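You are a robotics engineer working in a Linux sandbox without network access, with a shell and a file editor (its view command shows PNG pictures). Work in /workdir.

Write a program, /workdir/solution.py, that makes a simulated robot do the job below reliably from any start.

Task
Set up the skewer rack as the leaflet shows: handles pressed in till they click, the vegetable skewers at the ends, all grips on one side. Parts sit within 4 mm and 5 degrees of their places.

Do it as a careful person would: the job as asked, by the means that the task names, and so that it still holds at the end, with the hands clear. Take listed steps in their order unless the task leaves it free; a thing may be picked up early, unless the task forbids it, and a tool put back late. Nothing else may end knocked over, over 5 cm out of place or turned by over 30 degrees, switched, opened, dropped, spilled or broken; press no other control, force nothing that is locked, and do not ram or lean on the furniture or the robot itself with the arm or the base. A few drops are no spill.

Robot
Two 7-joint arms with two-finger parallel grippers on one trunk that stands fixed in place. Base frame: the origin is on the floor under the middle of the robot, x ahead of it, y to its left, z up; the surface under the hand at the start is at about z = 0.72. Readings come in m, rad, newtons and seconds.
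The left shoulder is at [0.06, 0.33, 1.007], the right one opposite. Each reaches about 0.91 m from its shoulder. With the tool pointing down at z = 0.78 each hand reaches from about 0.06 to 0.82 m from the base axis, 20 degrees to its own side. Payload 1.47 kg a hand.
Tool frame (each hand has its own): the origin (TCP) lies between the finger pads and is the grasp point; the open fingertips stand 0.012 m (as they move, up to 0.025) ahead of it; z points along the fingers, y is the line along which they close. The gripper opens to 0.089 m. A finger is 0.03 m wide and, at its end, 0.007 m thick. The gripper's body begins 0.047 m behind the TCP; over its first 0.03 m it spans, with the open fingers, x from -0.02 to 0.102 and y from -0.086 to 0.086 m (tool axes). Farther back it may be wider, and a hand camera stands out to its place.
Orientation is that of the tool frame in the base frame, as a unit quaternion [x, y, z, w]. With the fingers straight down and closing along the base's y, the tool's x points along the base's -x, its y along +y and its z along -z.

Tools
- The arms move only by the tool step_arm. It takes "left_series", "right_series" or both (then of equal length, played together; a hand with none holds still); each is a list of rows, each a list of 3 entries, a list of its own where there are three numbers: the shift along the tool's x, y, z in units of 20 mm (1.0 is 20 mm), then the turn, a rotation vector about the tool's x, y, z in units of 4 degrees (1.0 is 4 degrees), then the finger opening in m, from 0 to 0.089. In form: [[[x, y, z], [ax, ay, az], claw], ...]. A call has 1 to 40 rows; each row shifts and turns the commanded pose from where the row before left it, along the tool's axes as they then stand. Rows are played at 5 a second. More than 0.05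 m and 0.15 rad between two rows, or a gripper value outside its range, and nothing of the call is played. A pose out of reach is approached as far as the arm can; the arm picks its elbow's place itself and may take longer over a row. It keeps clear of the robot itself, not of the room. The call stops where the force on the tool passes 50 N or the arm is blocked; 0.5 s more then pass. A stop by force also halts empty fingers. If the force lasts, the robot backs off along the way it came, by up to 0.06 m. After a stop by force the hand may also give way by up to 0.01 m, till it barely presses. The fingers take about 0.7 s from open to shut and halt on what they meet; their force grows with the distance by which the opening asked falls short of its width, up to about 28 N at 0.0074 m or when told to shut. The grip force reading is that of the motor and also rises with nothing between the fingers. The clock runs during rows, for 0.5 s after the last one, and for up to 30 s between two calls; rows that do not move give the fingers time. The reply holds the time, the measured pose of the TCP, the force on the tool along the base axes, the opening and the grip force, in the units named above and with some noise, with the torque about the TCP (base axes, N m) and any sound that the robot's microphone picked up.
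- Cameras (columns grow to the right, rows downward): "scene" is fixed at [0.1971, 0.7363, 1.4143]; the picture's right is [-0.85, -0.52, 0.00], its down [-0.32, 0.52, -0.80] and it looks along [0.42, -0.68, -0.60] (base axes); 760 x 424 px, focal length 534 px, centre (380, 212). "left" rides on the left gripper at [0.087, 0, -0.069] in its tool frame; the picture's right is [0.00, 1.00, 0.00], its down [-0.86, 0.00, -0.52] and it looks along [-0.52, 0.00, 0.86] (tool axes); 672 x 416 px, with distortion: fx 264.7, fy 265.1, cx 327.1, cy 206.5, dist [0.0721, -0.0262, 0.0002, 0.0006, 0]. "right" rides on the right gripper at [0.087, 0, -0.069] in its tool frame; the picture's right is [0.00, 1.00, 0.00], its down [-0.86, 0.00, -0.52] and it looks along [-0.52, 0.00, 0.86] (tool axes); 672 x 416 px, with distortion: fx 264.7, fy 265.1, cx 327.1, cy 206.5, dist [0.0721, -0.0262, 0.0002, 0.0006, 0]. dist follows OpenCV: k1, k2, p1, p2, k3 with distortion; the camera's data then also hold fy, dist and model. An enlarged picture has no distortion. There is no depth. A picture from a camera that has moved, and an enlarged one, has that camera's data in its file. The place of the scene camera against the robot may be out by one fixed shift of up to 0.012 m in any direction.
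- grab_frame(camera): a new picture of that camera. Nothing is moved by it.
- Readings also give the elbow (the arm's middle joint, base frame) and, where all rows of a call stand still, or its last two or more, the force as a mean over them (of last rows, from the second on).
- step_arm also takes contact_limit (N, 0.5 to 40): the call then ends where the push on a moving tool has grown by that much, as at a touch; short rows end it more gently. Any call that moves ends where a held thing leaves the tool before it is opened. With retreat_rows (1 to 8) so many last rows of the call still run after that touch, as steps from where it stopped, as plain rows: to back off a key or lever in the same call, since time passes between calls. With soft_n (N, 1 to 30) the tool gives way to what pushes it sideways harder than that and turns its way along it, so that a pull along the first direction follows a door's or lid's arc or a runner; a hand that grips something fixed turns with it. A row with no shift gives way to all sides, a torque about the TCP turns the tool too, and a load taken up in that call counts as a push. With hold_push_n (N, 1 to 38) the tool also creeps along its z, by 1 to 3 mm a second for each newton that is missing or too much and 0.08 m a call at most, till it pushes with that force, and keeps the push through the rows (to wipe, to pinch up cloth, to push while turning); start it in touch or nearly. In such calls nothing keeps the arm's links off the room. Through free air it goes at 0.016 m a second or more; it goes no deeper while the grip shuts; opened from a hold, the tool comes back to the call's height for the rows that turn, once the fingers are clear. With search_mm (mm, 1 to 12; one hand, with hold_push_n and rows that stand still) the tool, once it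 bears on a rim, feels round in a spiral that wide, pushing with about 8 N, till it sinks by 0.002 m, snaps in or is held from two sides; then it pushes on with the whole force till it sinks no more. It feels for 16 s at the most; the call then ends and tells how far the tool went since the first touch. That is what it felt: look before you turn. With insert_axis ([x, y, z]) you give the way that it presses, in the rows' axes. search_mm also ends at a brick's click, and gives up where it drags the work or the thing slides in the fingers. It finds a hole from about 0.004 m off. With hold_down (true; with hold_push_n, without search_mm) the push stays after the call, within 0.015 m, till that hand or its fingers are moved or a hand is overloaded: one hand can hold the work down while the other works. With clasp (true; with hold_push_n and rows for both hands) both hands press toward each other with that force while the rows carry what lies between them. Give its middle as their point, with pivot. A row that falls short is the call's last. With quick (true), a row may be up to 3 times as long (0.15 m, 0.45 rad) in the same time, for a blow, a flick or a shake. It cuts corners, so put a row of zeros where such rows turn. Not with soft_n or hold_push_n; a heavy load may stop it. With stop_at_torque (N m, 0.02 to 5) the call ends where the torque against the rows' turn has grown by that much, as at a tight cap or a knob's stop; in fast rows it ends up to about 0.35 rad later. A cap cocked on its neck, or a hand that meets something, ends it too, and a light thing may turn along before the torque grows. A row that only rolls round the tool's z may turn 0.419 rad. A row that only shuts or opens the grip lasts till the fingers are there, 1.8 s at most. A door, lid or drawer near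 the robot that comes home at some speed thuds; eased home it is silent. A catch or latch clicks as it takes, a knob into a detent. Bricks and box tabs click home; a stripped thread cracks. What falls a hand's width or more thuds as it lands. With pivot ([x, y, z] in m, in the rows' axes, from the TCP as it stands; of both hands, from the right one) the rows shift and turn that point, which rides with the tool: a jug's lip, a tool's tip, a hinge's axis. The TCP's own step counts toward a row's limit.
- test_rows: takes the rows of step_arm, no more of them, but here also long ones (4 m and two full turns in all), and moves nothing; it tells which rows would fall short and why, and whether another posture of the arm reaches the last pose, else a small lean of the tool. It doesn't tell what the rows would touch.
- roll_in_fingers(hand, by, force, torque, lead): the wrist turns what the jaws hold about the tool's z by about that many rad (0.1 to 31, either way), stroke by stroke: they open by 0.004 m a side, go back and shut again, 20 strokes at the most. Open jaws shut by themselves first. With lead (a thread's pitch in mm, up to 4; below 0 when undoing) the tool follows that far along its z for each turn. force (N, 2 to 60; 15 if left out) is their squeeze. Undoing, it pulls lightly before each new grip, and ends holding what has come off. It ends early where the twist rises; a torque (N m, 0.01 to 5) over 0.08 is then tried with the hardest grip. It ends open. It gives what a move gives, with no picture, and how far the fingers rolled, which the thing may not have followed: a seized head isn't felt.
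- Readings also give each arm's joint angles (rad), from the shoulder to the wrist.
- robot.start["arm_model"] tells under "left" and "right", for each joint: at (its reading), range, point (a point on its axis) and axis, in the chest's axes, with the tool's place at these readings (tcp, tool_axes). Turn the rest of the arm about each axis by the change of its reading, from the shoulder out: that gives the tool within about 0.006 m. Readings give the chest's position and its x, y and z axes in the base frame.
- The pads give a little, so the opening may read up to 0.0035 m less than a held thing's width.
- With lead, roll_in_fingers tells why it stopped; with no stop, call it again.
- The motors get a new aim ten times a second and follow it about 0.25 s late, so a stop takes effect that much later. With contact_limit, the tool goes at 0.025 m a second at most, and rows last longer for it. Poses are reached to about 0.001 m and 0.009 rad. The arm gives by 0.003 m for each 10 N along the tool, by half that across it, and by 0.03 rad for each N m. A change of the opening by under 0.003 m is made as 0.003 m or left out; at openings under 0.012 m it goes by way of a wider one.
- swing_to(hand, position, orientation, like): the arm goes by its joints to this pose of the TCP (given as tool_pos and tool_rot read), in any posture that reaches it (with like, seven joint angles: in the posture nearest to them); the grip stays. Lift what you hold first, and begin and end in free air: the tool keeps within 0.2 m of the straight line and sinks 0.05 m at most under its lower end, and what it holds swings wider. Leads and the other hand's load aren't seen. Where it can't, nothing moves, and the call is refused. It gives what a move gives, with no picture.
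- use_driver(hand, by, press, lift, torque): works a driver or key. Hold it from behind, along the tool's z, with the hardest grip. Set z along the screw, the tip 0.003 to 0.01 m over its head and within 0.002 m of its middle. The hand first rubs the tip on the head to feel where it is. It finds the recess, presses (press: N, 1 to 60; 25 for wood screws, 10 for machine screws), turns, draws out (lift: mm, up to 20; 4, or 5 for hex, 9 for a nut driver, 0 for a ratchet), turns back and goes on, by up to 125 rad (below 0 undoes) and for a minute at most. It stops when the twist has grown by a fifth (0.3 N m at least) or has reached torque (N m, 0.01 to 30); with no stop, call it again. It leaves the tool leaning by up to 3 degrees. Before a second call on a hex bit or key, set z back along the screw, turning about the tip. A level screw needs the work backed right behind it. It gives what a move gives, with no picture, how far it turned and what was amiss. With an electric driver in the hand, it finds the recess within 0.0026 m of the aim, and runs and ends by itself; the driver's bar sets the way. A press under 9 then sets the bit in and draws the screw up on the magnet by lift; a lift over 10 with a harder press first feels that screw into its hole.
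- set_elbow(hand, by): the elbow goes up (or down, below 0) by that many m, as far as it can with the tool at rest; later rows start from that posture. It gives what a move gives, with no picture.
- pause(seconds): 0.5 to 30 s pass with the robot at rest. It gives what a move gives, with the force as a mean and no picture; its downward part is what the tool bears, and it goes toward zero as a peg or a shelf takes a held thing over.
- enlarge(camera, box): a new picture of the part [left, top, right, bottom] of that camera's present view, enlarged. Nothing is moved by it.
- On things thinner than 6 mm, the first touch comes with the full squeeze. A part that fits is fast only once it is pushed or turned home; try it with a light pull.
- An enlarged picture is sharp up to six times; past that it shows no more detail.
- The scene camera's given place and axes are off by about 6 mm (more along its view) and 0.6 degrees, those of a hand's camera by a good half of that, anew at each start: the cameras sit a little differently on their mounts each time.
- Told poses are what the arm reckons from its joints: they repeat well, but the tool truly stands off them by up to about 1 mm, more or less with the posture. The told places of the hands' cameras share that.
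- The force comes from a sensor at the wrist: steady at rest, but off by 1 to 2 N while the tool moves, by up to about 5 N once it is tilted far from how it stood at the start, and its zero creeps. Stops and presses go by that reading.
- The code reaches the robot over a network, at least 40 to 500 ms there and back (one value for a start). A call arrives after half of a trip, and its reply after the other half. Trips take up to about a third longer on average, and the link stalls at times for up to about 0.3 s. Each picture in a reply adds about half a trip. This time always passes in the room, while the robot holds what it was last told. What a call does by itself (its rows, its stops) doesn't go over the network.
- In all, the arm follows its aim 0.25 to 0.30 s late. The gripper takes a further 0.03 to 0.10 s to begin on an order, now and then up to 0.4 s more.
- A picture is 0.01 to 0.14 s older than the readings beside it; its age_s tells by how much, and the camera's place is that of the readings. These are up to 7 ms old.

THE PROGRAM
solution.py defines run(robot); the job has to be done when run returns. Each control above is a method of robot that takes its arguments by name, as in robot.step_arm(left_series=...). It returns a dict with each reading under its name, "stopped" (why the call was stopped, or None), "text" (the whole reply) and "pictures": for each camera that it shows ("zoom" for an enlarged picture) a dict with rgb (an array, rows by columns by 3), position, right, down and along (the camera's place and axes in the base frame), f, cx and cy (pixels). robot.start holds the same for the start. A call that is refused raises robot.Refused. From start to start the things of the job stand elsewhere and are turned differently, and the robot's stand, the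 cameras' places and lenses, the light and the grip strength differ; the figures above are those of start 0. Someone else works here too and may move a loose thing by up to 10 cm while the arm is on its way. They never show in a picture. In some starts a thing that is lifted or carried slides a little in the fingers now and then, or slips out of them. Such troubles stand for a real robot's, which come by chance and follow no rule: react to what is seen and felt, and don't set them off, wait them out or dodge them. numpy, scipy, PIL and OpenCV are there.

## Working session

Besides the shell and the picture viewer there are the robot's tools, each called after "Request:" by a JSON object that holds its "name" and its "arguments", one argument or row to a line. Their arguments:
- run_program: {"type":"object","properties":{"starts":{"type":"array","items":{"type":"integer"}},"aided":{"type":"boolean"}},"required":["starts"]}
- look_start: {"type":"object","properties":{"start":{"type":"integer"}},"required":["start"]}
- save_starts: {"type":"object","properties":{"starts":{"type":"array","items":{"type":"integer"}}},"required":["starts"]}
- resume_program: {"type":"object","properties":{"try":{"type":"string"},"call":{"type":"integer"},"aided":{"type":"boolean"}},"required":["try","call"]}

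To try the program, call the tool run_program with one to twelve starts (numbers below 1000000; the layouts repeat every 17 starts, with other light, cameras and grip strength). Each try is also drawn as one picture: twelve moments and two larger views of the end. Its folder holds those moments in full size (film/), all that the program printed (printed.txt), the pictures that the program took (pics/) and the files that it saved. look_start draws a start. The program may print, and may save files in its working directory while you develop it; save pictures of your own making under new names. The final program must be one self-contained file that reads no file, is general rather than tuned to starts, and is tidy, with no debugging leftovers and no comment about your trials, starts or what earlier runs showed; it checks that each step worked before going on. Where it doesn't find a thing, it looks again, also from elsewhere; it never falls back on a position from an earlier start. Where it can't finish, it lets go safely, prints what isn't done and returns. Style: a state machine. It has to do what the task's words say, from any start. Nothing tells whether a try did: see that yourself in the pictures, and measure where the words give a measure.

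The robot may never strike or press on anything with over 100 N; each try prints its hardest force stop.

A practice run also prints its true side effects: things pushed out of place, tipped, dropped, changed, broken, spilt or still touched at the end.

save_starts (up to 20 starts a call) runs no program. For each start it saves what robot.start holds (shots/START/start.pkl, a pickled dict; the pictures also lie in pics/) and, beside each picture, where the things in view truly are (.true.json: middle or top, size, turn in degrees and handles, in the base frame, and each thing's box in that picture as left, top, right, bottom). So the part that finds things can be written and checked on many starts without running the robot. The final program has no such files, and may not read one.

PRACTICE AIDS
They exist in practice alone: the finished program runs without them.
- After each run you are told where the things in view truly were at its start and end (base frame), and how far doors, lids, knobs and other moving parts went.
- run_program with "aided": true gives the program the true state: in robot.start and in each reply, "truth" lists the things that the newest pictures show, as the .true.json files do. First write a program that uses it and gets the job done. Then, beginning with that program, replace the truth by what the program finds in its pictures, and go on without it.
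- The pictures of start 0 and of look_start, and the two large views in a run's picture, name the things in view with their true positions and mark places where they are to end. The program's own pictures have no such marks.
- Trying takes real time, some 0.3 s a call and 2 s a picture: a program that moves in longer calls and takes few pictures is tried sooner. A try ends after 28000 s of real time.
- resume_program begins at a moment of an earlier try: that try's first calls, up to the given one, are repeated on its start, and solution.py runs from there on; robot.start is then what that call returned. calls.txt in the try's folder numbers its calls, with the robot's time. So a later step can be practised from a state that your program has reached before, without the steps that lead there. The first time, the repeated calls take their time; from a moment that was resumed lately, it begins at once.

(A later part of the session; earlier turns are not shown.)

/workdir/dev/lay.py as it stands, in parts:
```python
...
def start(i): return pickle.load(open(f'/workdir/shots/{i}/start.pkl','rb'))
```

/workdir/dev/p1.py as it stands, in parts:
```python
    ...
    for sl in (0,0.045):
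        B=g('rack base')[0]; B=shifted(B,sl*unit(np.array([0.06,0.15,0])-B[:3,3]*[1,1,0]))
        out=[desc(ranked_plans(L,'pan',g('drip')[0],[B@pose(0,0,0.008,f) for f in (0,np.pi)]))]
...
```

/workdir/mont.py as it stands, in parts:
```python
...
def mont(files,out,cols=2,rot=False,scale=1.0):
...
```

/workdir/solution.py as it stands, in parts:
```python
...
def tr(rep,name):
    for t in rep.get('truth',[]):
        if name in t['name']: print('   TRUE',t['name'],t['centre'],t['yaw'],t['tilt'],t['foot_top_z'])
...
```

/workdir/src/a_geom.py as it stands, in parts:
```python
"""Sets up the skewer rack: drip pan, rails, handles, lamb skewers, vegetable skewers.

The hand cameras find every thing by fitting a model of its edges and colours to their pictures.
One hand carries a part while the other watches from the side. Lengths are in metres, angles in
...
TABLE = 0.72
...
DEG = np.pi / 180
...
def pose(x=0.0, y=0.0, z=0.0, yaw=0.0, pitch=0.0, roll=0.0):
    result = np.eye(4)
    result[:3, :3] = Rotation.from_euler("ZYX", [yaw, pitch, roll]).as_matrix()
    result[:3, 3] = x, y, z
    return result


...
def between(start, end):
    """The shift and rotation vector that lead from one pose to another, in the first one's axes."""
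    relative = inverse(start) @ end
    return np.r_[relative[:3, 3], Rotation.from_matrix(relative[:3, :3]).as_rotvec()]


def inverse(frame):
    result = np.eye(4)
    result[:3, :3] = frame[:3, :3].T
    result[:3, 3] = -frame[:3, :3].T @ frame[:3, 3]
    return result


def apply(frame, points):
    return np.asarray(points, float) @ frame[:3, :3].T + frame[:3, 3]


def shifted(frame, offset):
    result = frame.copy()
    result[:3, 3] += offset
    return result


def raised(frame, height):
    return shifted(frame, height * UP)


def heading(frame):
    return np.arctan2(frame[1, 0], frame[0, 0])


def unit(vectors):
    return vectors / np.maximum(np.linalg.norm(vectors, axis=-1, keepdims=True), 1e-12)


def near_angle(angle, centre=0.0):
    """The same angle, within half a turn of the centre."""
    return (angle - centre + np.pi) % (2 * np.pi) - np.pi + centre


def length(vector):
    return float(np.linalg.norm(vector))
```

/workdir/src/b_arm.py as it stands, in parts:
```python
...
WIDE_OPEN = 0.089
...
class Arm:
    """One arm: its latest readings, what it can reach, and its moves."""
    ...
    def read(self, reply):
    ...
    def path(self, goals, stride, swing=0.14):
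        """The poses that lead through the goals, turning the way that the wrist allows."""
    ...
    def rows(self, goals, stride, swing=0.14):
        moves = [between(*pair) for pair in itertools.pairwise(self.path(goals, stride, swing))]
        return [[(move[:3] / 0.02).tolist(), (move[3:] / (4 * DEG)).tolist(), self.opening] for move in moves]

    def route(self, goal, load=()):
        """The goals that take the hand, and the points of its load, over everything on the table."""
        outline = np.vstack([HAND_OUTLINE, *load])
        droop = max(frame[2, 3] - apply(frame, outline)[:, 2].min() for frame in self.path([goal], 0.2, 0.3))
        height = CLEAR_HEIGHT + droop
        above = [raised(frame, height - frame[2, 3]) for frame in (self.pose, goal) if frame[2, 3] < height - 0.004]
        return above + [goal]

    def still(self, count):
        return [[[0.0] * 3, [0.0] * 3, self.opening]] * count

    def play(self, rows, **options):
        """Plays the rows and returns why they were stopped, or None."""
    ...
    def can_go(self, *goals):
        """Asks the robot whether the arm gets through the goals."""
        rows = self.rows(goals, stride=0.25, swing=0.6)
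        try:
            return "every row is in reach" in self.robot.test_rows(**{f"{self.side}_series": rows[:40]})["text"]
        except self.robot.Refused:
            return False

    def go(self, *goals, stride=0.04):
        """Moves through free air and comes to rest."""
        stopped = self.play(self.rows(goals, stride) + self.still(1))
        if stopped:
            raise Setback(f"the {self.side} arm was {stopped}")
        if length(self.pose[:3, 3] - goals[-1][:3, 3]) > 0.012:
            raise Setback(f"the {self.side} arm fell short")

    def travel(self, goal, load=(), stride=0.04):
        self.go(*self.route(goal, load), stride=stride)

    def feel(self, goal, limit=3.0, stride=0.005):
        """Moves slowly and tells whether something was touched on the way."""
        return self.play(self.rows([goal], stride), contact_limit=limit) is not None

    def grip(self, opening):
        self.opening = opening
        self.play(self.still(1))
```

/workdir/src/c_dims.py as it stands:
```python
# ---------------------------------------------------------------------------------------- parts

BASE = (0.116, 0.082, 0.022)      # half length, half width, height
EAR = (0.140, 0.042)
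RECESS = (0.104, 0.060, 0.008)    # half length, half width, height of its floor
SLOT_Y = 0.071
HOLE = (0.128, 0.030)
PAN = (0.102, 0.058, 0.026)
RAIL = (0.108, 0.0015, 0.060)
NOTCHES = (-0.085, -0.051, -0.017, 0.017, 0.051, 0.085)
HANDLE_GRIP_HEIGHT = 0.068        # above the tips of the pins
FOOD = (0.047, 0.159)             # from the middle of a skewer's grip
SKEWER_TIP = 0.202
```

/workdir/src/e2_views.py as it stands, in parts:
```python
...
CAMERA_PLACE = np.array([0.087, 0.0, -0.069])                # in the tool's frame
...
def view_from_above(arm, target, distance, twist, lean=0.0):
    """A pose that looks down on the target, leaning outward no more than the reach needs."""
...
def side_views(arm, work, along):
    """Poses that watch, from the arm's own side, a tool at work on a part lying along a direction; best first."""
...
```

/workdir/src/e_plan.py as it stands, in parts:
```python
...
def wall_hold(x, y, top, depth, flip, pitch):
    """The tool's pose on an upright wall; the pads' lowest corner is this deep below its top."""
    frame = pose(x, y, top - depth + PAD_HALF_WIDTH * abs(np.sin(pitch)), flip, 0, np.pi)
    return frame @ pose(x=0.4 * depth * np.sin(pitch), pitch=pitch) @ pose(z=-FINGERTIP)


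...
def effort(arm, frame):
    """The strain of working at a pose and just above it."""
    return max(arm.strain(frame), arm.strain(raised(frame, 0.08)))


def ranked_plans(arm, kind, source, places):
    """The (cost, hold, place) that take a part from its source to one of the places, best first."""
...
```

```bash
cd /workdir && df -h . | tail -1 && cat > dev/proto.py <<'E'
import pickle, time, traceback
np.set_printoptions(precision=4, suppress=True, linewidth=200)
NAMES={'base':'rack base','pan':'drip pan','rail':'notched rail','handle':'rack handle','lamb':'lamb skewer','veg':'vegetable skewer','holder':'rail holder'}
EXT={'base':([-.14,-.082,0],[.14,.082,.022]),'pan':([-.102,-.058,0],[.102,.058,.026]),'rail':([-.108,-.02,0],[.108,.02,.06]),
     'handle':([-.036,-.02,-.01],[.036,.02,.076]),'lamb':([-.02,-.02,-.012],[.2,.02,.012]),'veg':([-.02,-.02,-.012],[.2,.02,.012])}
def corners(kind): return np.array(list(itertools.product(*zip(*EXT[kind]))))
def tpose(kind,t,like=None):
    c=t['centre']; y=t['yaw']*DEG
    if kind in('handle','lamb','veg'): y+=np.pi/2
    ref=0 if like is None else heading(like)
    y=ref+near_angle(2*(y-ref))/2
    if kind in('lamb','veg'): return pose(c[0],c[1],c[2],y)@pose(-0.091)
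    return pose(c[0],c[1],c[2]-{'base':.011,'pan':.013,'rail':.030,'handle':.038,'holder':.01}[kind],y)
class Proto:
    def __init__(s,robot):
        s.r=robot; s.L=Arm(robot,'left'); s.R=Arm(robot,'right'); s.log=[]; s.cams=robot.start['pictures']; s.truth=robot.start.get('truth',[]); s.t=0
        s.base=None; s.done=[]
    def shot(s,arm,tag,pts=None,**info):
        if pts is None: rep=s.r.grab_frame(camera=arm.side); pic=rep['pictures'][arm.side]
        else:
            q=apply(inverse(arm.pose),pts)-CAMERA_PLACE; d=np.maximum(q@[-0.517,0,0.856],0.03)
            uv=np.array([327.,206.])+264.7*np.c_[q[:,1]/d,q@[-0.856,0,-0.517]/d]
            lo=np.clip(uv.min(0)-22,0,[672,416]); hi=np.clip(uv.max(0)+22,0,[672,416])
            z=np.clip(min(672/max(hi[0]-lo[0],1),416/max(hi[1]-lo[1],1)),1,4); h=np.array([336,208])/z
            c=np.clip((lo+hi)/2,h,[672,416]-h)
            rep=s.r.enlarge(camera=arm.side,box=[int(round(v)) for v in (*(c-h),*(c+h))]); pic=rep['pictures']['zoom']
        s.truth=rep.get('truth',[]); s.t=rep.get('t',s.t)
        s.log.append(dict(tag=tag,side=arm.side,cam={k:v for k,v in pic.items() if k!='rgb'},tools={a.side:(a.pose.copy(),a.width) for a in (s.L,s.R)},truth=s.truth,base=s.base,done=list(s.done),**info))
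        return rep
    def all(s,kind): return [t for t in s.truth if NAMES[kind] in t['name']]
    def near(s,kind,P):
        c=[(length(tpose(kind,t,P)[:3,3]-P[:3,3]),i,t) for i,t in enumerate(s.all(kind))]
        if not c: return None,None
        t=min(c)[2]; return tpose(kind,t,P),t
    def survey(s):
        seen={k:[] for k in NAMES}
        for arm,tg,tw in [(s.R,(0.62,-0.10),100),(s.R,(0.62,-0.32),90),(s.L,(0.60,0.12),-100),(s.L,(0.64,0.36),-90),(s.L,(0.80,0.33),0)]:
            arm.travel(view_from_above(arm,np.r_[tg,TABLE],0.42,tw*DEG)); s.shot(arm,'survey')
            for k in NAMES:
                for t in s.all(k):
                    P=tpose(k,t)
                    if all(length(P[:3,3]-Q[:3,3])>0.02 for Q in seen[k]): seen[k].append(P)
        print({k:len(v) for k,v in seen.items()}); s.seen=seen; s.base=seen['base'][-1]
    def park(s,arm):
        arm.travel(view_from_above(arm,np.array([0.52,arm.sign*0.36,TABLE]),0.36,-arm.sign*90*DEG))
    def calib(s):
        for arm,other in((s.L,s.R),(s.R,s.L)):
            s.park(other)
            for tw,lean in((115,0),(0,25),(-115,0)):
                arm.travel(view_from_above(arm,apply(s.base,[0,0,.02]),0.26,arm.sign*tw*DEG,lean*DEG)); s.shot(arm,'calib',apply(s.base,corners('base')))
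                s.rebase()
    def rebase(s):
        P,t=s.near('base',s.base)
        if P is not None:
            if length(P[:3,3]-s.base[:3,3])>0.0025: print('  EVENT base moved',s.base[:3,3],'->',P[:3,3],np.degrees(heading(P)-heading(s.base)),'t',s.t)
            s.base=P
    def slide(s):
        B=s.base; far=max(length((apply(B,[x,0,0])-s.L.shoulder)[:2]) for x in(-.128,.128))
        if far<0.752: return
        d=unit((np.array([0.06,0.15,0])-B[:3,3])*[1,1,0]); arm=s.L; s.park(s.R)
        hs=[wall_hold(0,y*SLOT_Y,BASE[2],0.011,f,p*DEG) for y in(-1,1) for f in(0,np.pi) for p in (0,10)]+[pose(yaw=a)@pose(.122,0,0,np.pi/2)@wall_hold(0,0,BASE[2],0.011,f,0) for a in (0,np.pi) for f in (0,np.pi)]
        hs=sorted(hs,key=lambda h:effort(arm,B@h)+3*abs(np.cross(unit((B[:3,:3]@h[:3,3])*[1,1,0]),d)[2]))
        G=B@hs[0]; arm.grip(0.055); arm.travel(raised(G,0.04)); s.shot(arm,'slide0',apply(s.base,corners('base'))); s.rebase(); G=s.base@hs[0]
        arm.go(raised(G,0.02)); print('slide touch',arm.feel(G,4)); arm.grip(0); print('slide w',arm.width,hs[0][:3,3])
        arm.play(arm.rows([shifted(arm.pose,d*0.044)],0.006)+arm.still(1)); print('F',arm.force); arm.grip(0.055); arm.go(raised(arm.pose,0.12)); s.shot(arm,'slide1',apply(s.base,corners('base'))); s.rebase()
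    def settle(s,arm,G):
        for i in range(3):
            if length(arm.pose[:3,3]-G[:3,3])<0.0005: break
            arm.go(G)
    def item(s,kind,src,seats):
        arm,other=(s.R,s.L) if kind in('lamb','veg') else (s.L,s.R); hk='skewer' if kind in('lamb','veg') else kind
        op={'pan':.024,'rail':.024,'handle':.038,'skewer':.028}[hk]
        for attempt in range(4):
            plans=ranked_plans(arm,hk,src,[s.base@q for q in seats])
            if not plans: print('NO PLAN',kind); return False
            cost,hold,i=plans[0]; seat=seats[i]
            if attempt==0:
                arm.opening=op; arm.travel(raised(src@hold,0.11))
                for f in side_views(other,s.base@seat@hold,(s.base@seat)[:3,0])[:6]:
                    if other.can_go(*other.route(f)): other.opening=WIDE_OPEN; other.travel(f); break
                    print('  spot refused')
            again=False
            for h in (0.11,0.04):
                if h==0.11:
                    if attempt: arm.opening=op; arm.travel(raised(src@hold,h))
                else: arm.go(raised(src@hold,h))
                s.shot(arm,'pick%d'%(h*1000),None if h==0.11 else apply(src,corners(kind)),kind=kind,part=src)
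                P,t=s.near(kind,src)
                if P is None:
                    s.truth=s.r.grab_frame(camera='scene')['truth']; s.log.append(dict(tag='scene')); P,t=s.near(kind,src)
                if P is None: print('LOST',kind); return False
                if length(P[:3,3]-src[:3,3])>0.004 or abs(near_angle(heading(P)-heading(src)))>0.06:
                    print('  EVENT moved',kind,'at h',h,src[:3,3],'->',P[:3,3],'dyaw %.0f'%np.degrees(near_angle(heading(P)-heading(src))),'tilt',t['tilt'],'t',s.t); src=P; again=True; break
                src=P
            if not again: break
        G=src@hold
        if hk=='pan': G=G
        touched=arm.feel(G,4); arm.grip(0); w=arm.width; held=inverse(arm.pose)@src
        z=hold[:3,2]; print(kind,'hold pitch %.0f roll %.0f'%tuple(np.degrees(np.arcsin(z[:2]))),'touched' if touched else '','w',w,'F',arm.force,'err',(arm.pose[:3,3]-G[:3,3])*1000)
        held=inverse(G)@src; d=between(G,arm.pose); held[:3,3]-=d[:3]*[1,0,1]
        load=[apply(held,corners(kind))]
        def report(tag):
            P,t=s.near(kind,arm.pose@held)
            if P is None: print('   ',tag,'not seen'); return None
            e=between(arm.pose@held,P)[:3]*1000
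            print('   ',tag,'off',np.round(e,1),'tilt',t['tilt'],'w',arm.width,'F',arm.force,'t',s.t,'EVENT slide' if length(e)>(9 if hk=='pan' else 4) or t['tilt']>(7 if hk=='pan' else 3) else ''); return P
        try:
            arm.go(raised(arm.pose,0.03),stride=0.015)
            T=s.base@seat@inverse(held); hov={'pan':.028,'rail':.020,'handle':.019,'skewer':.022}[hk]
            arm.travel(raised(T,hov+0.012),load,stride=0.03); arm.go(raised(T,hov))
        except Setback as e:
            print('  EVENT setback',e,'w',arm.width,'at',arm.pose[:3,3]); print(s.r.pause(seconds=1)['text'][:200]); s.shot(arm,'drop',kind=kind); s.truth=s.r.grab_frame(camera='scene')['truth']; s.log.append(dict(tag='scene'))
            print(s.all(kind)); arm.grip(op); arm.go(raised(arm.pose,0.08)); return False
        P=arm.pose@held; pts=apply(P,corners(kind))
        s.shot(other,'spot',np.vstack([pts,apply(s.base,corners('base'))]),kind=kind,part=P,held=held,worker=arm.side); s.rebase()
        s.shot(arm,'inhand',pts,kind=kind,part=P,held=held,worker=arm.side); Q=report('hover')
        if Q is not None and hk!='pan':
            e=between(P,Q)[:3]
            if length(e)>0.003: held=held@pose(e[0],0,e[2])
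        T=s.base@seat@inverse(held); s.settle(arm,raised(T,hov-0.003))
        hit=arm.feel(raised(T,-0.003),2.5); dz=(arm.pose[2,3]-T[2,3])*1000
        print('    down',hit,'dz %.1f'%dz,'xy',(arm.pose[:2,3]-T[:2,3])*1000,'F',arm.force)
        if hk!='pan' and dz>7:
            ok=False
            for o in [(1.5,0),(-1.5,0),(0,1.5),(0,-1.5),(2,2),(-2,-2),(2,-2),(-2,2)]:
                T2=shifted(T,np.r_[o,0]/1000); arm.go(raised(T2,hov-0.003)); s.settle(arm,raised(T2,hov-0.003)); arm.feel(raised(T2,-0.003),2.5); dz=(arm.pose[2,3]-T[2,3])*1000; print('    retry',o,'dz %.1f'%dz)
                if dz<7: break
        if hk=='handle' and dz<7:
            arm.clicked=False; total=np.zeros(3); tr=[]
            for k in range(12):
                dl=np.r_[np.clip(arm.force[:2]*0.00022,-0.002,0.002),-0.0025]; total+=dl; was=arm.clicked
                arm.play(arm.rows([shifted(arm.pose,dl)],0.003)+arm.still(2)); tr.append((*np.round(arm.force).astype(int).tolist(),round(float(arm.pose[2,3]-T[2,3])*1000,1),'SNAP' if arm.clicked and not was else ''))
                if arm.clicked or arm.force[2]>38: break
            print('    press',tr)
            arm.play(arm.rows([shifted(arm.pose,-total*[0,0,0.7])],0.004)+arm.still(2)); print('    unload F',arm.force,'dz %.1f'%((arm.pose[2,3]-T[2,3])*1000))
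        arm.grip({'pan':.016,'rail':.02,'handle':.036,'skewer':.026}[hk]); arm.go(shifted(arm.pose,-0.035*arm.pose[:3,2]),raised(arm.pose,0.11))
        S=s.base@seat; s.done.append((kind,seat))
        s.shot(other,'spot_after',np.vstack([apply(S,corners(kind)),apply(s.base,corners('base'))]),kind=kind,part=S); s.rebase()
        s.shot(arm,'after',None,kind=kind,part=S); S=s.base@seat; P,t=s.near(kind,S)
        if P is not None: print('    seated off',np.round(between(S,P)[:3]*1000,1),'tilt',t['tilt'],'t',s.t)
        return True
    def run(s):
        s.survey(); s.calib(); s.park(s.R); s.slide()
        s.item('pan',s.seen['pan'][-1],[pose(0,0,.008,f) for f in(0,np.pi)])
        far=lambda q:-length(apply(s.base,q)-s.L.shoulder)
        for y,src in zip(sorted((-SLOT_Y,SLOT_Y),key=lambda y:far([0,y,0])),sorted(s.seen['rail'],key=lambda P:-P[0,3])):
            s.item('rail',src,[pose(0,y,.008,f) for f in(0,np.pi)])
        for x,src in zip(sorted((-.128,.128),key=lambda x:far([x,0,0])),s.seen['handle']):
            s.item('handle',src,[pose(x,0,.009,f) for f in(-np.pi/2,np.pi/2)])
        side=min((-1,1),key=lambda k:length(apply(s.base,[0,k*.1,0])-s.R.shoulder)); s.park(s.L)
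        for kind,xs in(('lamb',NOTCHES[1:5]),('veg',NOTCHES[::5])):
            for x,src in zip(xs,s.seen[kind]): s.item(kind,src,[pose(x,side*.103,.058,-side*np.pi/2)])
        s.park(s.R); s.L.opening=WIDE_OPEN; s.L.travel(view_from_above(s.L,apply(s.base,[0,0,.05]),0.3,0)); s.shot(s.L,'final')
def run(robot):
    p=Proto(robot)
    try: p.run()
    except Exception: traceback.print_exc(file=__import__('sys').stdout)
    pickle.dump(p.log,open('log.pkl','wb'))
E
cat src/a_geom.py src/b_arm.py src/c_dims.py src/e_plan.py src/e2_views.py dev/proto.py > solution.py && python -c "import ast;ast.parse(open('solution.py').read())"
```

```text
/dev/vda        252G  1.5G   80G   2% /
```

Request:
{"name": "run_program", "arguments": {
  "starts": [11],
  "aided": true
}}

```text
start 11: the program ran to its end; ended at 519 s after 297 calls; force stops 0; side effects: none; picture: runs/007_start11/film.png
truly, at the start (base frame, m): skewer rack base middle [0.704, 0.076, 0.731], turned 170.0 degrees; drip pan middle [0.799, 0.349, 0.733], turned -54.0 degrees; notched rail middle [0.533, 0.346, 0.756], turned -108.0 degrees; notched rail middle [0.585, 0.329, 0.756], turned -108.0 degrees; vegetable skewer middle [0.658, -0.158, 0.737], turned -102.0 degrees; lamb skewer middle [0.667, -0.118, 0.737], turned -104.0 degrees; lamb skewer middle [0.649, -0.198, 0.737], turned -102.0 degrees; lamb skewer middle [0.622, -0.318, 0.737], turned -103.0 degrees; lamb skewer middle [0.64, -0.238, 0.737], turned -102.0 degrees; vegetable skewer middle [0.631, -0.278, 0.737], turned -103.0 degrees; rack handle middle [0.496, 0.421, 0.765], turned -18.0 degrees; rack handle middle [0.459, 0.307, 0.765], turned -18.0 degrees; rail holder middle [0.531, 0.346, 0.73],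 turned -108.0 degrees; skewer platter middle [0.647, -0.218, 0.725], turned -103.0 degrees; press lid middle [0.65, 0.56, 0.737], turned -90.0 degrees
truly, at the end (base frame, m): skewer rack base middle [0.666, 0.082, 0.731], turned 170.0 degrees; drip pan middle [0.666, 0.081, 0.741], turned -10.0 degrees; notched rail middle [0.678, 0.154, 0.758], turned 170.0 degrees; notched rail middle [0.654, 0.013, 0.758], turned 170.0 degrees; vegetable skewer middle [0.58, 0.084, 0.778], turned -10.0 degrees; lamb skewer middle [0.614, 0.079, 0.778], turned -10.0 degrees; lamb skewer middle [0.648, 0.073, 0.778], turned -10.0 degrees; lamb skewer middle [0.681, 0.067, 0.778], turned -10.0 degrees; lamb skewer middle [0.715, 0.061, 0.778], turned -10.0 degrees; vegetable skewer middle [0.748, 0.056, 0.778], turned -10.0 degrees; rack handle middle [0.792, 0.06, 0.767], turned -10.0 degrees; rack handle middle [0.628, 0.124, 0.75], turned -100.0 degrees; skewer platter middle [0.647, -0.218, 0.725], turned -103.0 degrees; rail holder middle [0.531, 0.346, 0.73], turned -108.0 degrees
] F [-0.4  0.3 -0.7]
    retry (1.5, 0) dz 10.9
    retry (-1.5, 0) dz 12.3
    retry (0, 1.5) dz 12.5
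    retry (0, -1.5) dz 10.1
    retry (2, 2) dz 12.2
    retry (-2, -2) dz 12.1
    retry (2, -2) dz 10.6
    retry (-2, 2) dz 12.3
    seated off [ 37.3 -85.9  -8. ] tilt 130 t 0
lamb hold pitch 0 roll -0  w 0.0106 F [-0.51 -0.35  0.27] err [ 0.2563  0.269  -0.7   ]
    hover off [ 0.1 -0.1 -0.7] tilt 0 w 0.0103 F [-0.5 -0.2 -0.7] t 0 
    down True dz 0.5 xy [ 0.3318 -0.0713] F [-1.  -0.2  0.7]
    seated off [ 0.  -0.3  0. ] tilt 0 t 0
lamb hold pitch 0 roll -0  w 0.0099 F [-0.41 -0.06  0.46] err [ 0.1551  0.0959 -0.3   ]
    hover off [-1.   0.5  0.8] tilt 0 w 0.0099 F [-0.1  0.1 -0.6] t 0 
    down True dz -0.0 xy [0.4573 0.0838] F [-0.4  0.   0.8]
    seated off [ 0.  -0.8  0. ] tilt 0 t 0
lamb hold pitch 0 roll -4  w 0.0106 F [-0.74  0.09  0.48] err [ 0.0482  0.3065 -0.2136]
    hover off [-0.3  0.9  0.6] tilt 0 w 0.0106 F [-0.5  0.1 -0.4] t 0 
    down True dz 0.1 xy [ 0.9728 -0.3674] F [-1.   0.3  0.7]
    seated off [ 0.  -1.4  0. ] tilt 0 t 0
lamb hold pitch 4 roll -4  w 0.011 F [-0.79 -0.33  0.4 ] err [ 0.2391  0.3847 -0.6129]
    hover off [-0.7 -0.3  0.2] tilt 0 w 0.011 F [-0.5 -0.3 -0.4] t 0 
    down True dz 0.4 xy [0.1225 0.1132] F [-0.6 -0.3  0.9]
    seated off [ 0.8 -0.7  0. ] tilt 0 t 0
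veg hold pitch 0 roll -0  w 0.011 F [-0.57 -0.08  0.53] err [-0.6449  0.1959 -0.2   ]
    hover off [-0.5  0.4 -0.3] tilt 1 w 0.0106 F [-0.4 -0.3 -0.1] t 0 
    down True dz 0.2 xy [-0.2363 -0.0332] F [ 0.  -0.4  0.7]
    seated off [-1.  0.  0.] tilt 0 t 0
veg hold pitch 4 roll -8  w 0.0099 F [-0.88 -0.21  0.31] err [-0.1628 -0.3723 -0.114 ]
    hover off [0.1 0.3 0.7] tilt 1 w 0.0099 F [-0.6 -0.4 -0.3] t 0 
    down True dz 0.1 xy [0.2297 0.5753] F [-0.4 -0.6  0.9]
    seated off [ 0.6 -0.3  0. ] tilt 1 t 0
Traceback (most recent call last):
  File "solution.py", line 494, in run
    try: p.run()
         ~~~~~^^
  File "solution.py", line 491, in run
    s.park(s.R); s.L.opening=WIDE_OPEN; s.L.travel(view_from_above(s.L,apply(s.base,[0,0,.05]),0.3,0)); s.shot(s.L,'final')
                                        ~~~~~~~~~~^^^^^^^^^^^^^^^^^^^^^^^^^^^^^^^^^^^^^^^^^^^^^^^^^^^^
  File "solution.py", line 215, in travel
    self.go(*self.route(goal, load), stride=stride)
    ~~~~~~~^^^^^^^^^^^^^^^^^^^^^^^^^^^^^^^^^^^^^^^^
  File "solution.py", line 212, in go
    raise Setback(f"the {self.side} arm fell short")
<run_path>.Setback: the left arm fell short
```

```bash
cd /workdir && head -50 runs/007_start11/printed.txt | cut -c1-420; ls runs/007_start11; tail -5 runs/007_start11/calls.txt | cut -c1-300
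```

```text
{'base': 1, 'pan': 1, 'rail': 2, 'handle': 2, 'lamb': 4, 'veg': 2, 'holder': 1}
slide touch False
slide w 0.0361 [-0.122  0.     0.036]
F [ 9.9 -1.7  0.2]
  EVENT base moved [0.704 0.076 0.72 ] -> [0.666 0.082 0.72 ] 1.5902773407317584e-15 t 0
pan hold pitch 5 roll -0  w 0.0034 F [-0.31 -0.07  1.33] err [ 1.1374 -0.6672  1.5236]
    hover off [ 0.5 -2.2 -3.6] tilt 5 w 0.0027 F [-0.2  0.2 -2. ] t 0 
    down True dz 7.4 xy [-0.0449  0.5711] F [-0.2  0.4 -1.3]
    seated off [ 0.2 -1.   0. ] tilt 0 t 0
rail hold pitch 0 roll -0  w 0.0027 F [-0.6   0.34  0.18] err [ 0.7 -0.1 -0.2]
    hover off [-0.   0.8 -0.3] tilt 0 w 0.0027 F [-0.1  0.3 -2.6] t 0 
    down True dz 0.0 xy [ 0.0097 -0.4576] F [-0.1  0.4 -2.1]
    seated off [ 0.3 -0.   0. ] tilt 0 t 0
rail hold pitch 0 roll -0  w 0.0027 F [-0.2   0.31 -0.03] err [ 0.4 -0.6 -0.2]
    hover off [-0.8  0.5 -0.7] tilt 0 w 0.0027 F [-0.3  0.3 -2.7] t 0 
    down True dz 0.5 xy [ 0.0112 -0.499 ] F [-0.2  0.3 -2.3]
    seated off [-0.3  0.   0. ] tilt 0 t 0
handle hold pitch -5 roll -20  w 0.0152 F [-0.63  0.23 -0.55] err [ 0.6827  0.0709 -0.2167]
    hover off [-0.5  0.2 -0.6] tilt 1 w 0.0152 F [-0.5  0.1 -1.4] t 0 
    down True dz 1.6 xy [0.4779 0.3076] F [-0.7  0.4 -0.5]
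    press [(-1, 0, 2, 1.6, ''), (-1, 1, 5, 1.5, ''), (-2, 1, 8, 1.5, ''), (-2, 1, 11, 1.4, ''), (-3, 1, 13, 1.4, ''), (-1, 1, 15, 1.3, ''), (-2, 2, 17, 0.3, 'SNAP')]
    unload F [ 3.93 -0.28  2.8 ] dz 0.3
    seated off [0.2 0.1 0. ] tilt 0 t 0
handle hold pitch 0 roll -0  w 0.0156 F [-0.33  0.55 -0.04] err [0.  0.2 0. ]
    hover off [ 0.7 -0.   0.5] tilt 0 w 0.0156 F [-0.1  0.7 -0.8] t 0 
    down True dz 11.1 xy [ 0.1224 -0.1143] F [-0.4  0.3 -0.7]
    retry (1.5, 0) dz 10.9
    retry (-1.5, 0) dz 12.3
    retry (0, 1.5) dz 12.5
    retry (0, -1.5) dz 10.1
    retry (2, 2) dz 12.2
    retry (-2, -2) dz 12.1
    retry (2, -2) dz 10.6
    retry (-2, 2) dz 12.3
    seated off [ 37.3 -85.9  -8. ] tilt 130 t 0
lamb hold pitch 0 roll -0  w 0.0106 F [-0.51 -0.35  0.27] err [ 0.2563  0.269  -0.7   ]
    hover off [ 0.1 -0.1 -0.7] tilt 0 w 0.0103 F [-0.5 -0.2 -0.7] t 0 
    down True dz 0.5 xy [ 0.3318 -0.0713] F [-1.  -0.2  0.7]
    seated off [ 0.  -0.3  0. ] tilt 0 t 0
lamb hold pitch 0 roll -0  w 0.0099 F [-0.41 -0.06  0.46] err [ 0.1551  0.0959 -0.3   ]
    hover off [-1.   0.5  0.8] tilt 0 w 0.0099 F [-0.1  0.1 -0.6] t 0 
    down True dz -0.0 xy [0.4573 0.0838] F [-0.4  0.   0.8]
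    seated off [ 0.  -0.8  0. ] tilt 0 t 0
lamb hold pitch 0 roll -4  w 0.0106 F [-0.74  0.09  0.48] err [ 0.0482  0.3065 -0.2136]
    hover off [-0.3  0.9  0.6] tilt 0 w 0.0106 F [-0.5  0.1 -0.4] t 0 
    down True dz 0.1 xy [ 0.9728 -0.3674] F [-1.   0.3  0.7]
    seated off [ 0.  -1.4  0. ] tilt 0 t 0
lamb hold pitch 4 roll -4  w 0.011 F [-0.79 -0.33  0.4 ] err [ 0.2391  0.3847 -0.6129]
    hover off [-0.7 -0.3  0.2] tilt 0 w 0.011 F [-0.5 -0.3 -0.4] t 0 
    down True dz 0.4 xy [0.1225 0.1132] F [-0.6 -0.3  0.9]
calls.txt
film
film.png
log.pkl
pics
printed.txt
solution.py
293 511.2 s step_arm
294 511.6 s enlarge
295 512.3 s grab_frame
296 515.9 s step_arm
297 518.6 s step_arm
```

View /workdir/runs/007_start11/film.png

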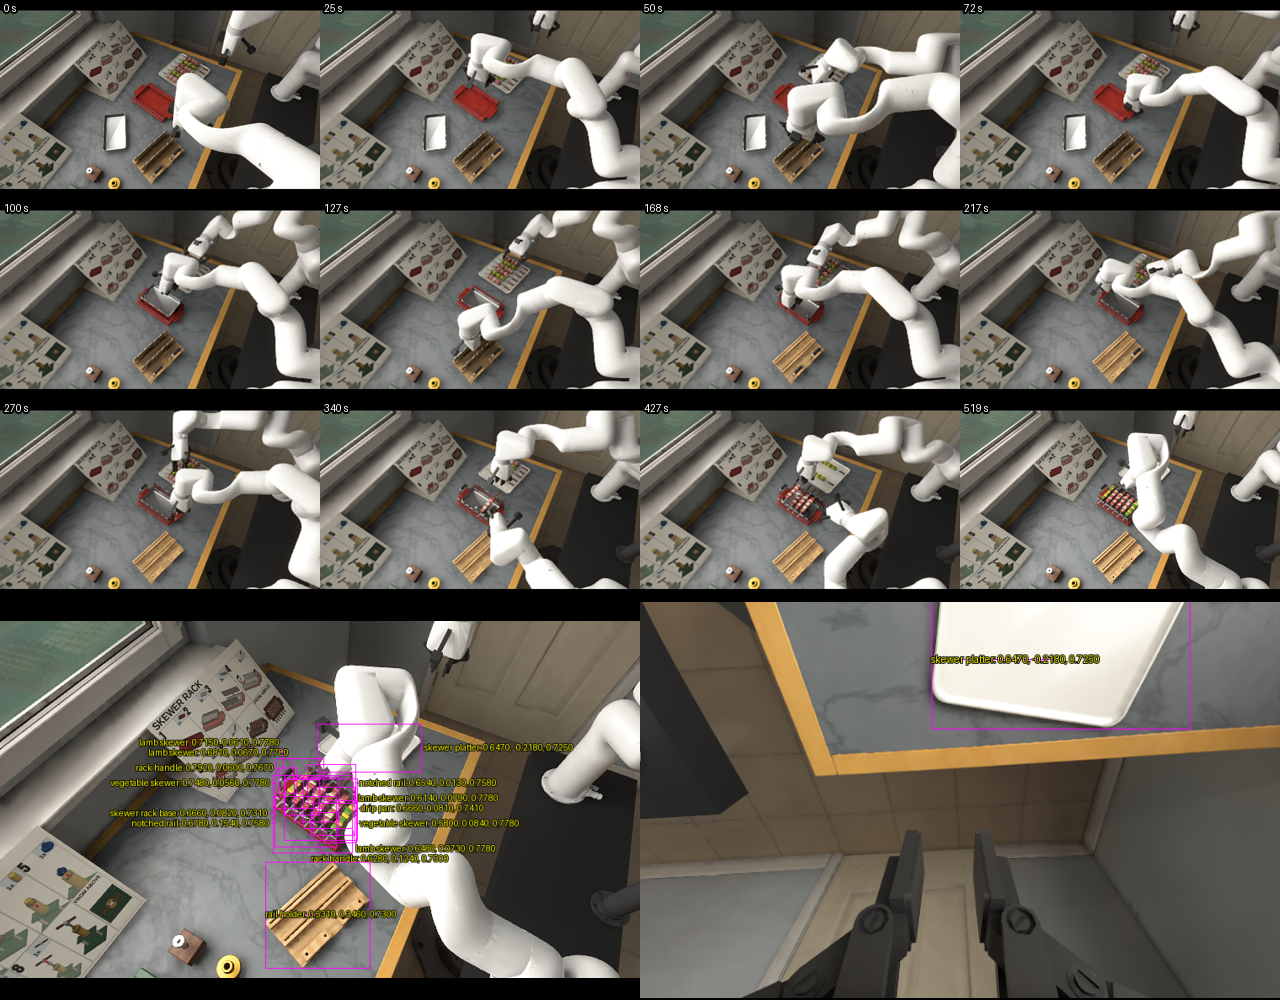

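```bash
cd /workdir && ls -l --time-style=full-iso runs/007_start11/ | cut -c30-; ls -l --time-style=full-iso runs/007_start11/pics | sed -n '2,4p;$p' | cut -c30-; cat > dev/data.py <<'E'
import pickle,glob,re,os,numpy as np
from PIL import Image
def load(run):
    d=glob.glob(f'/workdir/runs/{run:03d}_*')[0]
    log=pickle.load(open(d+'/log.pkl','rb'))
    fs=sorted([f for f in glob.glob(d+'/pics/*.png') if not os.path.basename(f).startswith('000')],key=lambda f:int(os.path.basename(f).split('_')[0]))
    assert len(fs)==len(log),(len(fs),len(log))
    for e,f in zip(log,fs): e['file']=f
    return log
def rgb(e): return np.array(Image.open(e['file']).convert('RGB'))
E
python - <<'E'
import sys; sys.path.insert(0,'dev'); sys.path.insert(0,'.')
from data import *; from mont import mont
L=load(7); print([(i,e['tag'],e.get('kind','')) for i,e in enumerate(L)][:50])
h=[e['file'] for e in L if e.get('kind')=='handle']
mont([h[i] for i in (2,3,4,7,8,9)],'v/a.png',cols=2)
E
```

```text
092 1970-01-01 00:00:00.000000000 +0000 calls.txt
096 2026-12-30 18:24:40.237709146 +0000 film
557 1970-01-01 00:00:00.000000000 +0000 film.png
287 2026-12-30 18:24:26.437885285 +0000 log.pkl
096 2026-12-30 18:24:22.339594718 +0000 pics
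172 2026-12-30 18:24:26.433708486 +0000 printed.txt
054 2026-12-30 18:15:37.274759962 +0000 solution.py
75 1970-01-01 00:00:00.000000000 +0000 000_left.json
35 1970-01-01 00:00:00.000000000 +0000 000_left.png
76 1970-01-01 00:00:00.000000000 +0000 000_right.json
73 1970-01-01 00:00:00.000000000 +0000 339_right.png
[(0, 'survey', ''), (1, 'survey', ''), (2, 'survey', ''), (3, 'survey', ''), (4, 'survey', ''), (5, 'calib', ''), (6, 'calib', ''), (7, 'calib', ''), (8, 'calib', ''), (9, 'calib', ''), (10, 'calib', ''), (11, 'slide0', ''), (12, 'slide1', ''), (13, 'pick110', 'pan'), (14, 'pick40', 'pan'), (15, 'spot', 'pan'), (16, 'inhand', 'pan'), (17, 'spot_after', 'pan'), (18, 'after', 'pan'), (19, 'pick110', 'rail'), (20, 'pick40', 'rail'), (21, 'spot', 'rail'), (22, 'inhand', 'rail'), (23, 'spot_after', 'rail'), (24, 'after', 'rail'), (25, 'pick110', 'rail'), (26, 'pick40', 'rail'), (27, 'spot', 'rail'), (28, 'inhand', 'rail'), (29, 'spot_after', 'rail'), (30, 'after', 'rail'), (31, 'pick110', 'handle'), (32, 'pick40', 'handle'), (33, 'spot', 'handle'), (34, 'inhand', 'handle'), (35, 'spot_after', 'handle'), (36, 'after', 'handle'), (37, 'pick110', 'handle'), (38, 'pick40', 'handle'), (39, 'spot', 'handle'), (40, 'inhand', 'handle'), (41, 'spot_after', 'handle'), (42, 'after', 'handle'), (43, 'pick110', 'lamb'), (44, 'pick40', 'lamb'), (45, 'spot', 'lamb'), (46, 'inhand', 'lamb'), (47, 'spot_after', 'lamb'), (48, 'after', 'lamb'), (49, 'pick110', 'lamb')]
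```

View /workdir/v/a.png

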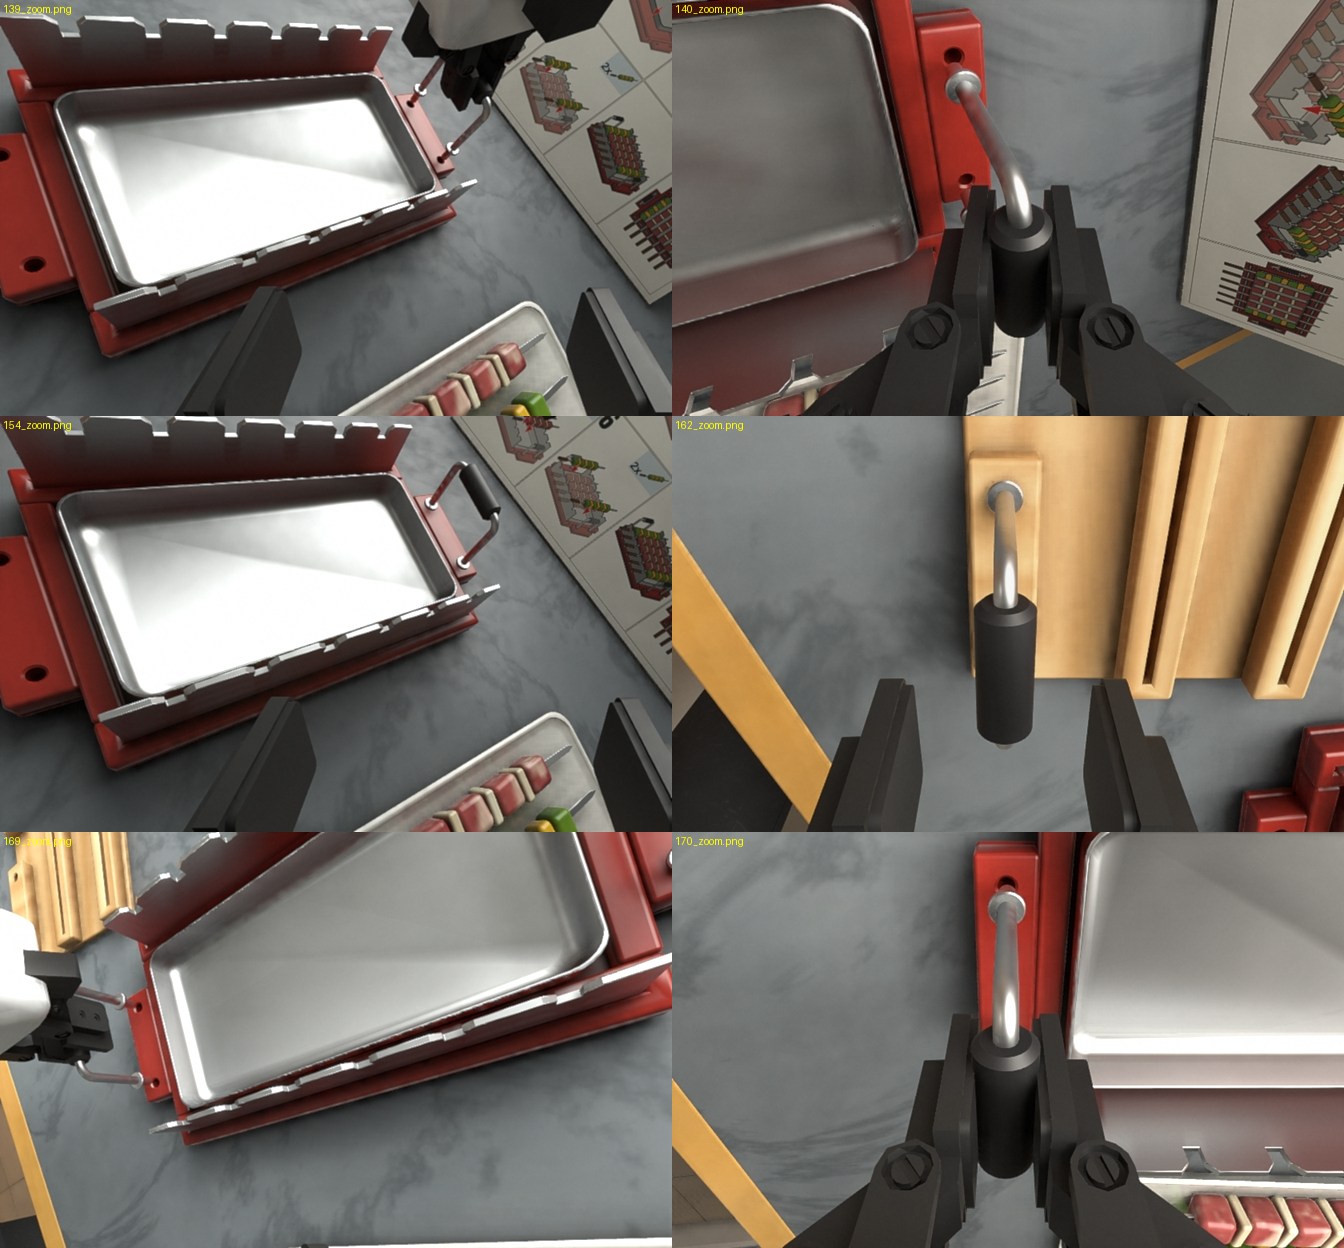

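```bash
cd /workdir && grep -n "" runs/007_start11/calls.txt | sed -n '1,3p;105,150p' | cut -d: -f2- | tr '\n' ';'; cat > dev/t.py <<'E'
np.set_printoptions(precision=4, suppress=True, linewidth=200)
def run(robot):
    L=Arm(robot,'left'); L.opening=0.0; P=L.pose.copy(); print(P[:3,3],L.width)
    def st(tag,why=None):
        print(tag,'d',np.round((L.pose[:3,3]-P[:3,3])*1000,1),'rot',np.round(between(P,L.pose)[3:]/DEG,2),'F',L.force,'w',L.width,L.clicked,(why or '')[:300])
    def back(o):
        G=shifted(P,np.array(o)/1000); L.go(G); L.go(G); L.go(G); st('back %s'%(o,)); return G
    for o in [(0,0,0),(1.5,0,0),(0,1.5,0),(-1.2,-1.2,0)]:
        G=back(o)
        why=L.play(L.rows([raised(G,-0.0165)],0.004)+L.still(2),contact_limit=7); st(' limit7',why)
        G=back(o)
        why=L.play(L.rows([raised(G,-0.0165)],0.003)+L.still(2),contact_limit=7,soft_n=1.5); st(' soft',why)
    G=back((0,0,0)); print(robot.grab_frame(camera='right')['truth'])
    L.feel(raised(G,-0.02),2.5); st('touch')
    r=robot.step_arm(left_series=L.still(5),hold_push_n=34,search_mm=3); L.read(r); st('search',r['stopped']); print(r['text'],r.get('heard'))
    L.play(L.still(3)); st('after')
    print([t for t in robot.grab_frame(camera='right')['truth'] if 'rack' in t['name']])
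    L.grip(0.036); st('open'); L.play(L.still(3)); st('open'); L.go(raised(L.pose,0.05)); st('up')
E
cat src/a_geom.py src/b_arm.py dev/t.py > solution.py
```

```text
1 2.8 s step_arm;2 3.2 s grab_frame;3 6.1 s step_arm;105 191.8 s enlarge;106 194.7 s step_arm;107 196.3 s step_arm;108 198.2 s step_arm;109 204.5 s step_arm;110 205.8 s step_arm;111 206.2 s enlarge;112 206.9 s enlarge;113 208.4 s step_arm;114 210.5 s step_arm;115 212.0 s step_arm;116 213.6 s step_arm;117 215.2 s step_arm;118 216.8 s step_arm;119 218.3 s step_arm;120 219.9 s step_arm;121 221.4 s step_arm;122 223.8 s step_arm;123 225.6 s step_arm;124 227.4 s step_arm;125 227.8 s enlarge;126 228.4 s grab_frame;127 232.3 s step_arm;128 232.8 s test_rows;129 236.4 s step_arm;130 236.8 s grab_frame;131 238.5 s step_arm;132 238.9 s enlarge;133 241.9 s step_arm;134 243.5 s step_arm;135 245.5 s step_arm;136 250.1 s step_arm;137 251.4 s step_arm;138 251.8 s enlarge;139 252.5 s enlarge;140 254.0 s step_arm;141 255.3 s step_arm;142 256.7 s step_arm;143 258.4 s step_arm;144 259.8 s step_arm;145 261.2 s step_arm;146 262.6 s step_arm;147 264.2 s step_arm;148 265.6 s step_arm;149 266.9 s step_arm;150 268.6 s step_arm;
```

Request:
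{"name": "resume_program", "arguments": {
  "try": "007_start11",
  "call": 140,
  "aided": true
}}

```text
start 11: the program ran to its end; ended at 338 s after 43 calls; force stops 0; side effects: none; picture: runs/008_start11/film.png
truly, at the start (base frame, m): skewer rack base middle [0.704, 0.076, 0.731], turned 170.0 degrees; drip pan middle [0.799, 0.349, 0.733], turned -54.0 degrees; notched rail middle [0.533, 0.346, 0.756], turned -108.0 degrees; notched rail middle [0.585, 0.329, 0.756], turned -108.0 degrees; vegetable skewer middle [0.658, -0.158, 0.737], turned -102.0 degrees; lamb skewer middle [0.667, -0.118, 0.737], turned -104.0 degrees; lamb skewer middle [0.649, -0.198, 0.737], turned -102.0 degrees; lamb skewer middle [0.622, -0.318, 0.737], turned -103.0 degrees; lamb skewer middle [0.64, -0.238, 0.737], turned -102.0 degrees; vegetable skewer middle [0.631, -0.278, 0.737], turned -103.0 degrees; rack handle middle [0.496, 0.421, 0.765], turned -18.0 degrees; rack handle middle [0.459, 0.307, 0.765], turned -18.0 degrees; rail holder middle [0.531, 0.346, 0.73], turned -108.0 degrees; skewer platter middle [0.647, -0.218, 0.725], turned -103.0 degrees; press lid middle [0.65, 0.56, 0.737], turned -90.0 degrees
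truly, at the end (base frame, m): skewer rack base middle [0.666, 0.082, 0.731], turned 170.0 degrees; drip pan middle [0.666, 0.081, 0.741], turned -9.0 degrees; notched rail middle [0.678, 0.152, 0.758], turned 170.0 degrees; notched rail middle [0.654, 0.012, 0.758], turned 170.0 degrees; vegetable skewer middle [0.658, -0.158, 0.737], turned -102.0 degrees; lamb skewer middle [0.667, -0.118, 0.737], turned -104.0 degrees; lamb skewer middle [0.649, -0.198, 0.737], turned -102.0 degrees; lamb skewer middle [0.622, -0.318, 0.737], turned -103.0 degrees; lamb skewer middle [0.64, -0.238, 0.737], turned -102.0 degrees; vegetable skewer middle [0.631, -0.278, 0.737], turned -103.0 degrees; rack handle middle [0.792, 0.06, 0.767], turned -10.0 degrees; rack handle middle [0.54, 0.104, 0.769], turned -10.0 degrees; skewer platter middle [0.647, -0.218, 0.725], turned -103.0 degrees; rail holder middle [0.531, 0.346, 0.73], turned -108.0 degrees; skewer rack leaflet middle [1.05, -0.013, 0.838], turned -88.0 degrees
0.744, 0.821]}, {'name': 'rail holder', 'centre': [0.531, 0.346, 0.73], 'size': [0.232, 0.14, 0.02], 'yaw': -108.0, 'tilt': 0, 'foot_top_z': [0.72, 0.74]}, {'name': 'skewer platter', 'centre': [0.647, -0.218, 0.725], 'size': [0.262, 0.25, 0.01], 'yaw': -103.0, 'tilt': 0, 'foot_top_z': [0.72, 0.73]}, {'name': 'skewer rack leaflet', 'centre': [1.05, -0.013, 0.838], 'size': [0.42, 0.235, 0.236], 'yaw': -88.0, 'tilt': 0, 'foot_top_z': [0.72, 0.956]}]
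touch d [ -0.1  -0.3 -14.6] rot [0. 0. 0.] F [-0.2  0.5  0.4] w 0.0156 False 
search d [  1.5  -1.  -15.2] rot [-0.26 -0.22 -0.07] F [-1.14  0.2   7.12] w 0.0156 False 
t: 330.2
left_tool_pos: [0.5412, 0.1028, 0.8034]
left_tool_rot: [0.765, 0.643, 0.002, 0.006]
left_wrist_force: [0.0, 2.6, 6.1]
left_mean force: [-1.14, 0.2, 7.12]
left_ft_torque: [0.0, -0.1, -0.01]
left_width: 0.0156
left_finger_force: 27.6
left_joint angles: [1.496, 0.993, -1.285, 1.913, 1.082, 1.141, 1.171]
left_elbow: [0.129, 0.0809, 1.155]
right_tool_pos: [0.6231, -0.0488, 0.9286]
right_tool_rot: [0.817, 0.415, -0.011, -0.4]
right_wrist_force: [0.6, -1.4, 1.2]
right_mean force: [0.64, -1.29, 1.33]
right_ft_torque: [0.03, 0.0, -0.02]
right_width: 0.0889
right_finger_force: 0.1
right_joint angles: [0.534, 0.871, -0.625, 1.141, 1.173, 1.742, -1.045]
right_elbow: [0.2921, -0.2291, 1.163]
left joints allow a turn about the tool's z of: [5.585, -1.92]
the left tool went since the first touch: [0.0012, -0.0006, -0.0006]
chest position: [-0.0001, -0.0001, 1.0069]
chest axes: [[1.0, 0.0, 0.0001], [0.0, 1.0, 0.0], [-0.0001, 0.0, 1.0]] None
after d [  1.5  -1.  -15.2] rot [-0.26 -0.22 -0.07] F [-0.31  2.74  6.07] w 0.0156 False 
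[{'name': 'skewer rack base', 'centre': [0.666, 0.082, 0.731], 'size': [0.28, 0.164, 0.022], 'yaw': 170.0, 'tilt': 0, 'foot_top_z': [0.72, 0.742]}, {'name': 'rack handle', 'centre': [0.792, 0.06, 0.767], 'size': [0.016, 0.072, 0.076], 'yaw': -10.0, 'tilt': 0, 'foot_top_z': [0.73, 0.805]}, {'name': 'rack handle', 'centre': [0.54, 0.104, 0.768], 'size': [0.016, 0.072, 0.076], 'yaw': -10.0, 'tilt': 1, 'foot_top_z': [0.731, 0.806]}, {'name': 'skewer rack leaflet', 'centre': [1.05, -0.013, 0.838], 'size': [0.42, 0.235, 0.236], 'yaw': -88.0, 'tilt': 0, 'foot_top_z': [0.72, 0.956]}]
open d [  1.3  -0.9 -15.1] rot [-0.25 -0.06 -0.07] F [-0.5   0.82 -0.15] w 0.0361 False 
open d [  1.4  -0.9 -15.1] rot [-0.25 -0.06 -0.07] F [-0.49  0.78 -0.33] w 0.0361 False 
up d [ 0.8 -2.5 31.4] rot [-0.12 -0.4   0.32] F [-0.2  0.6 -0.3] w 0.0361 False
```

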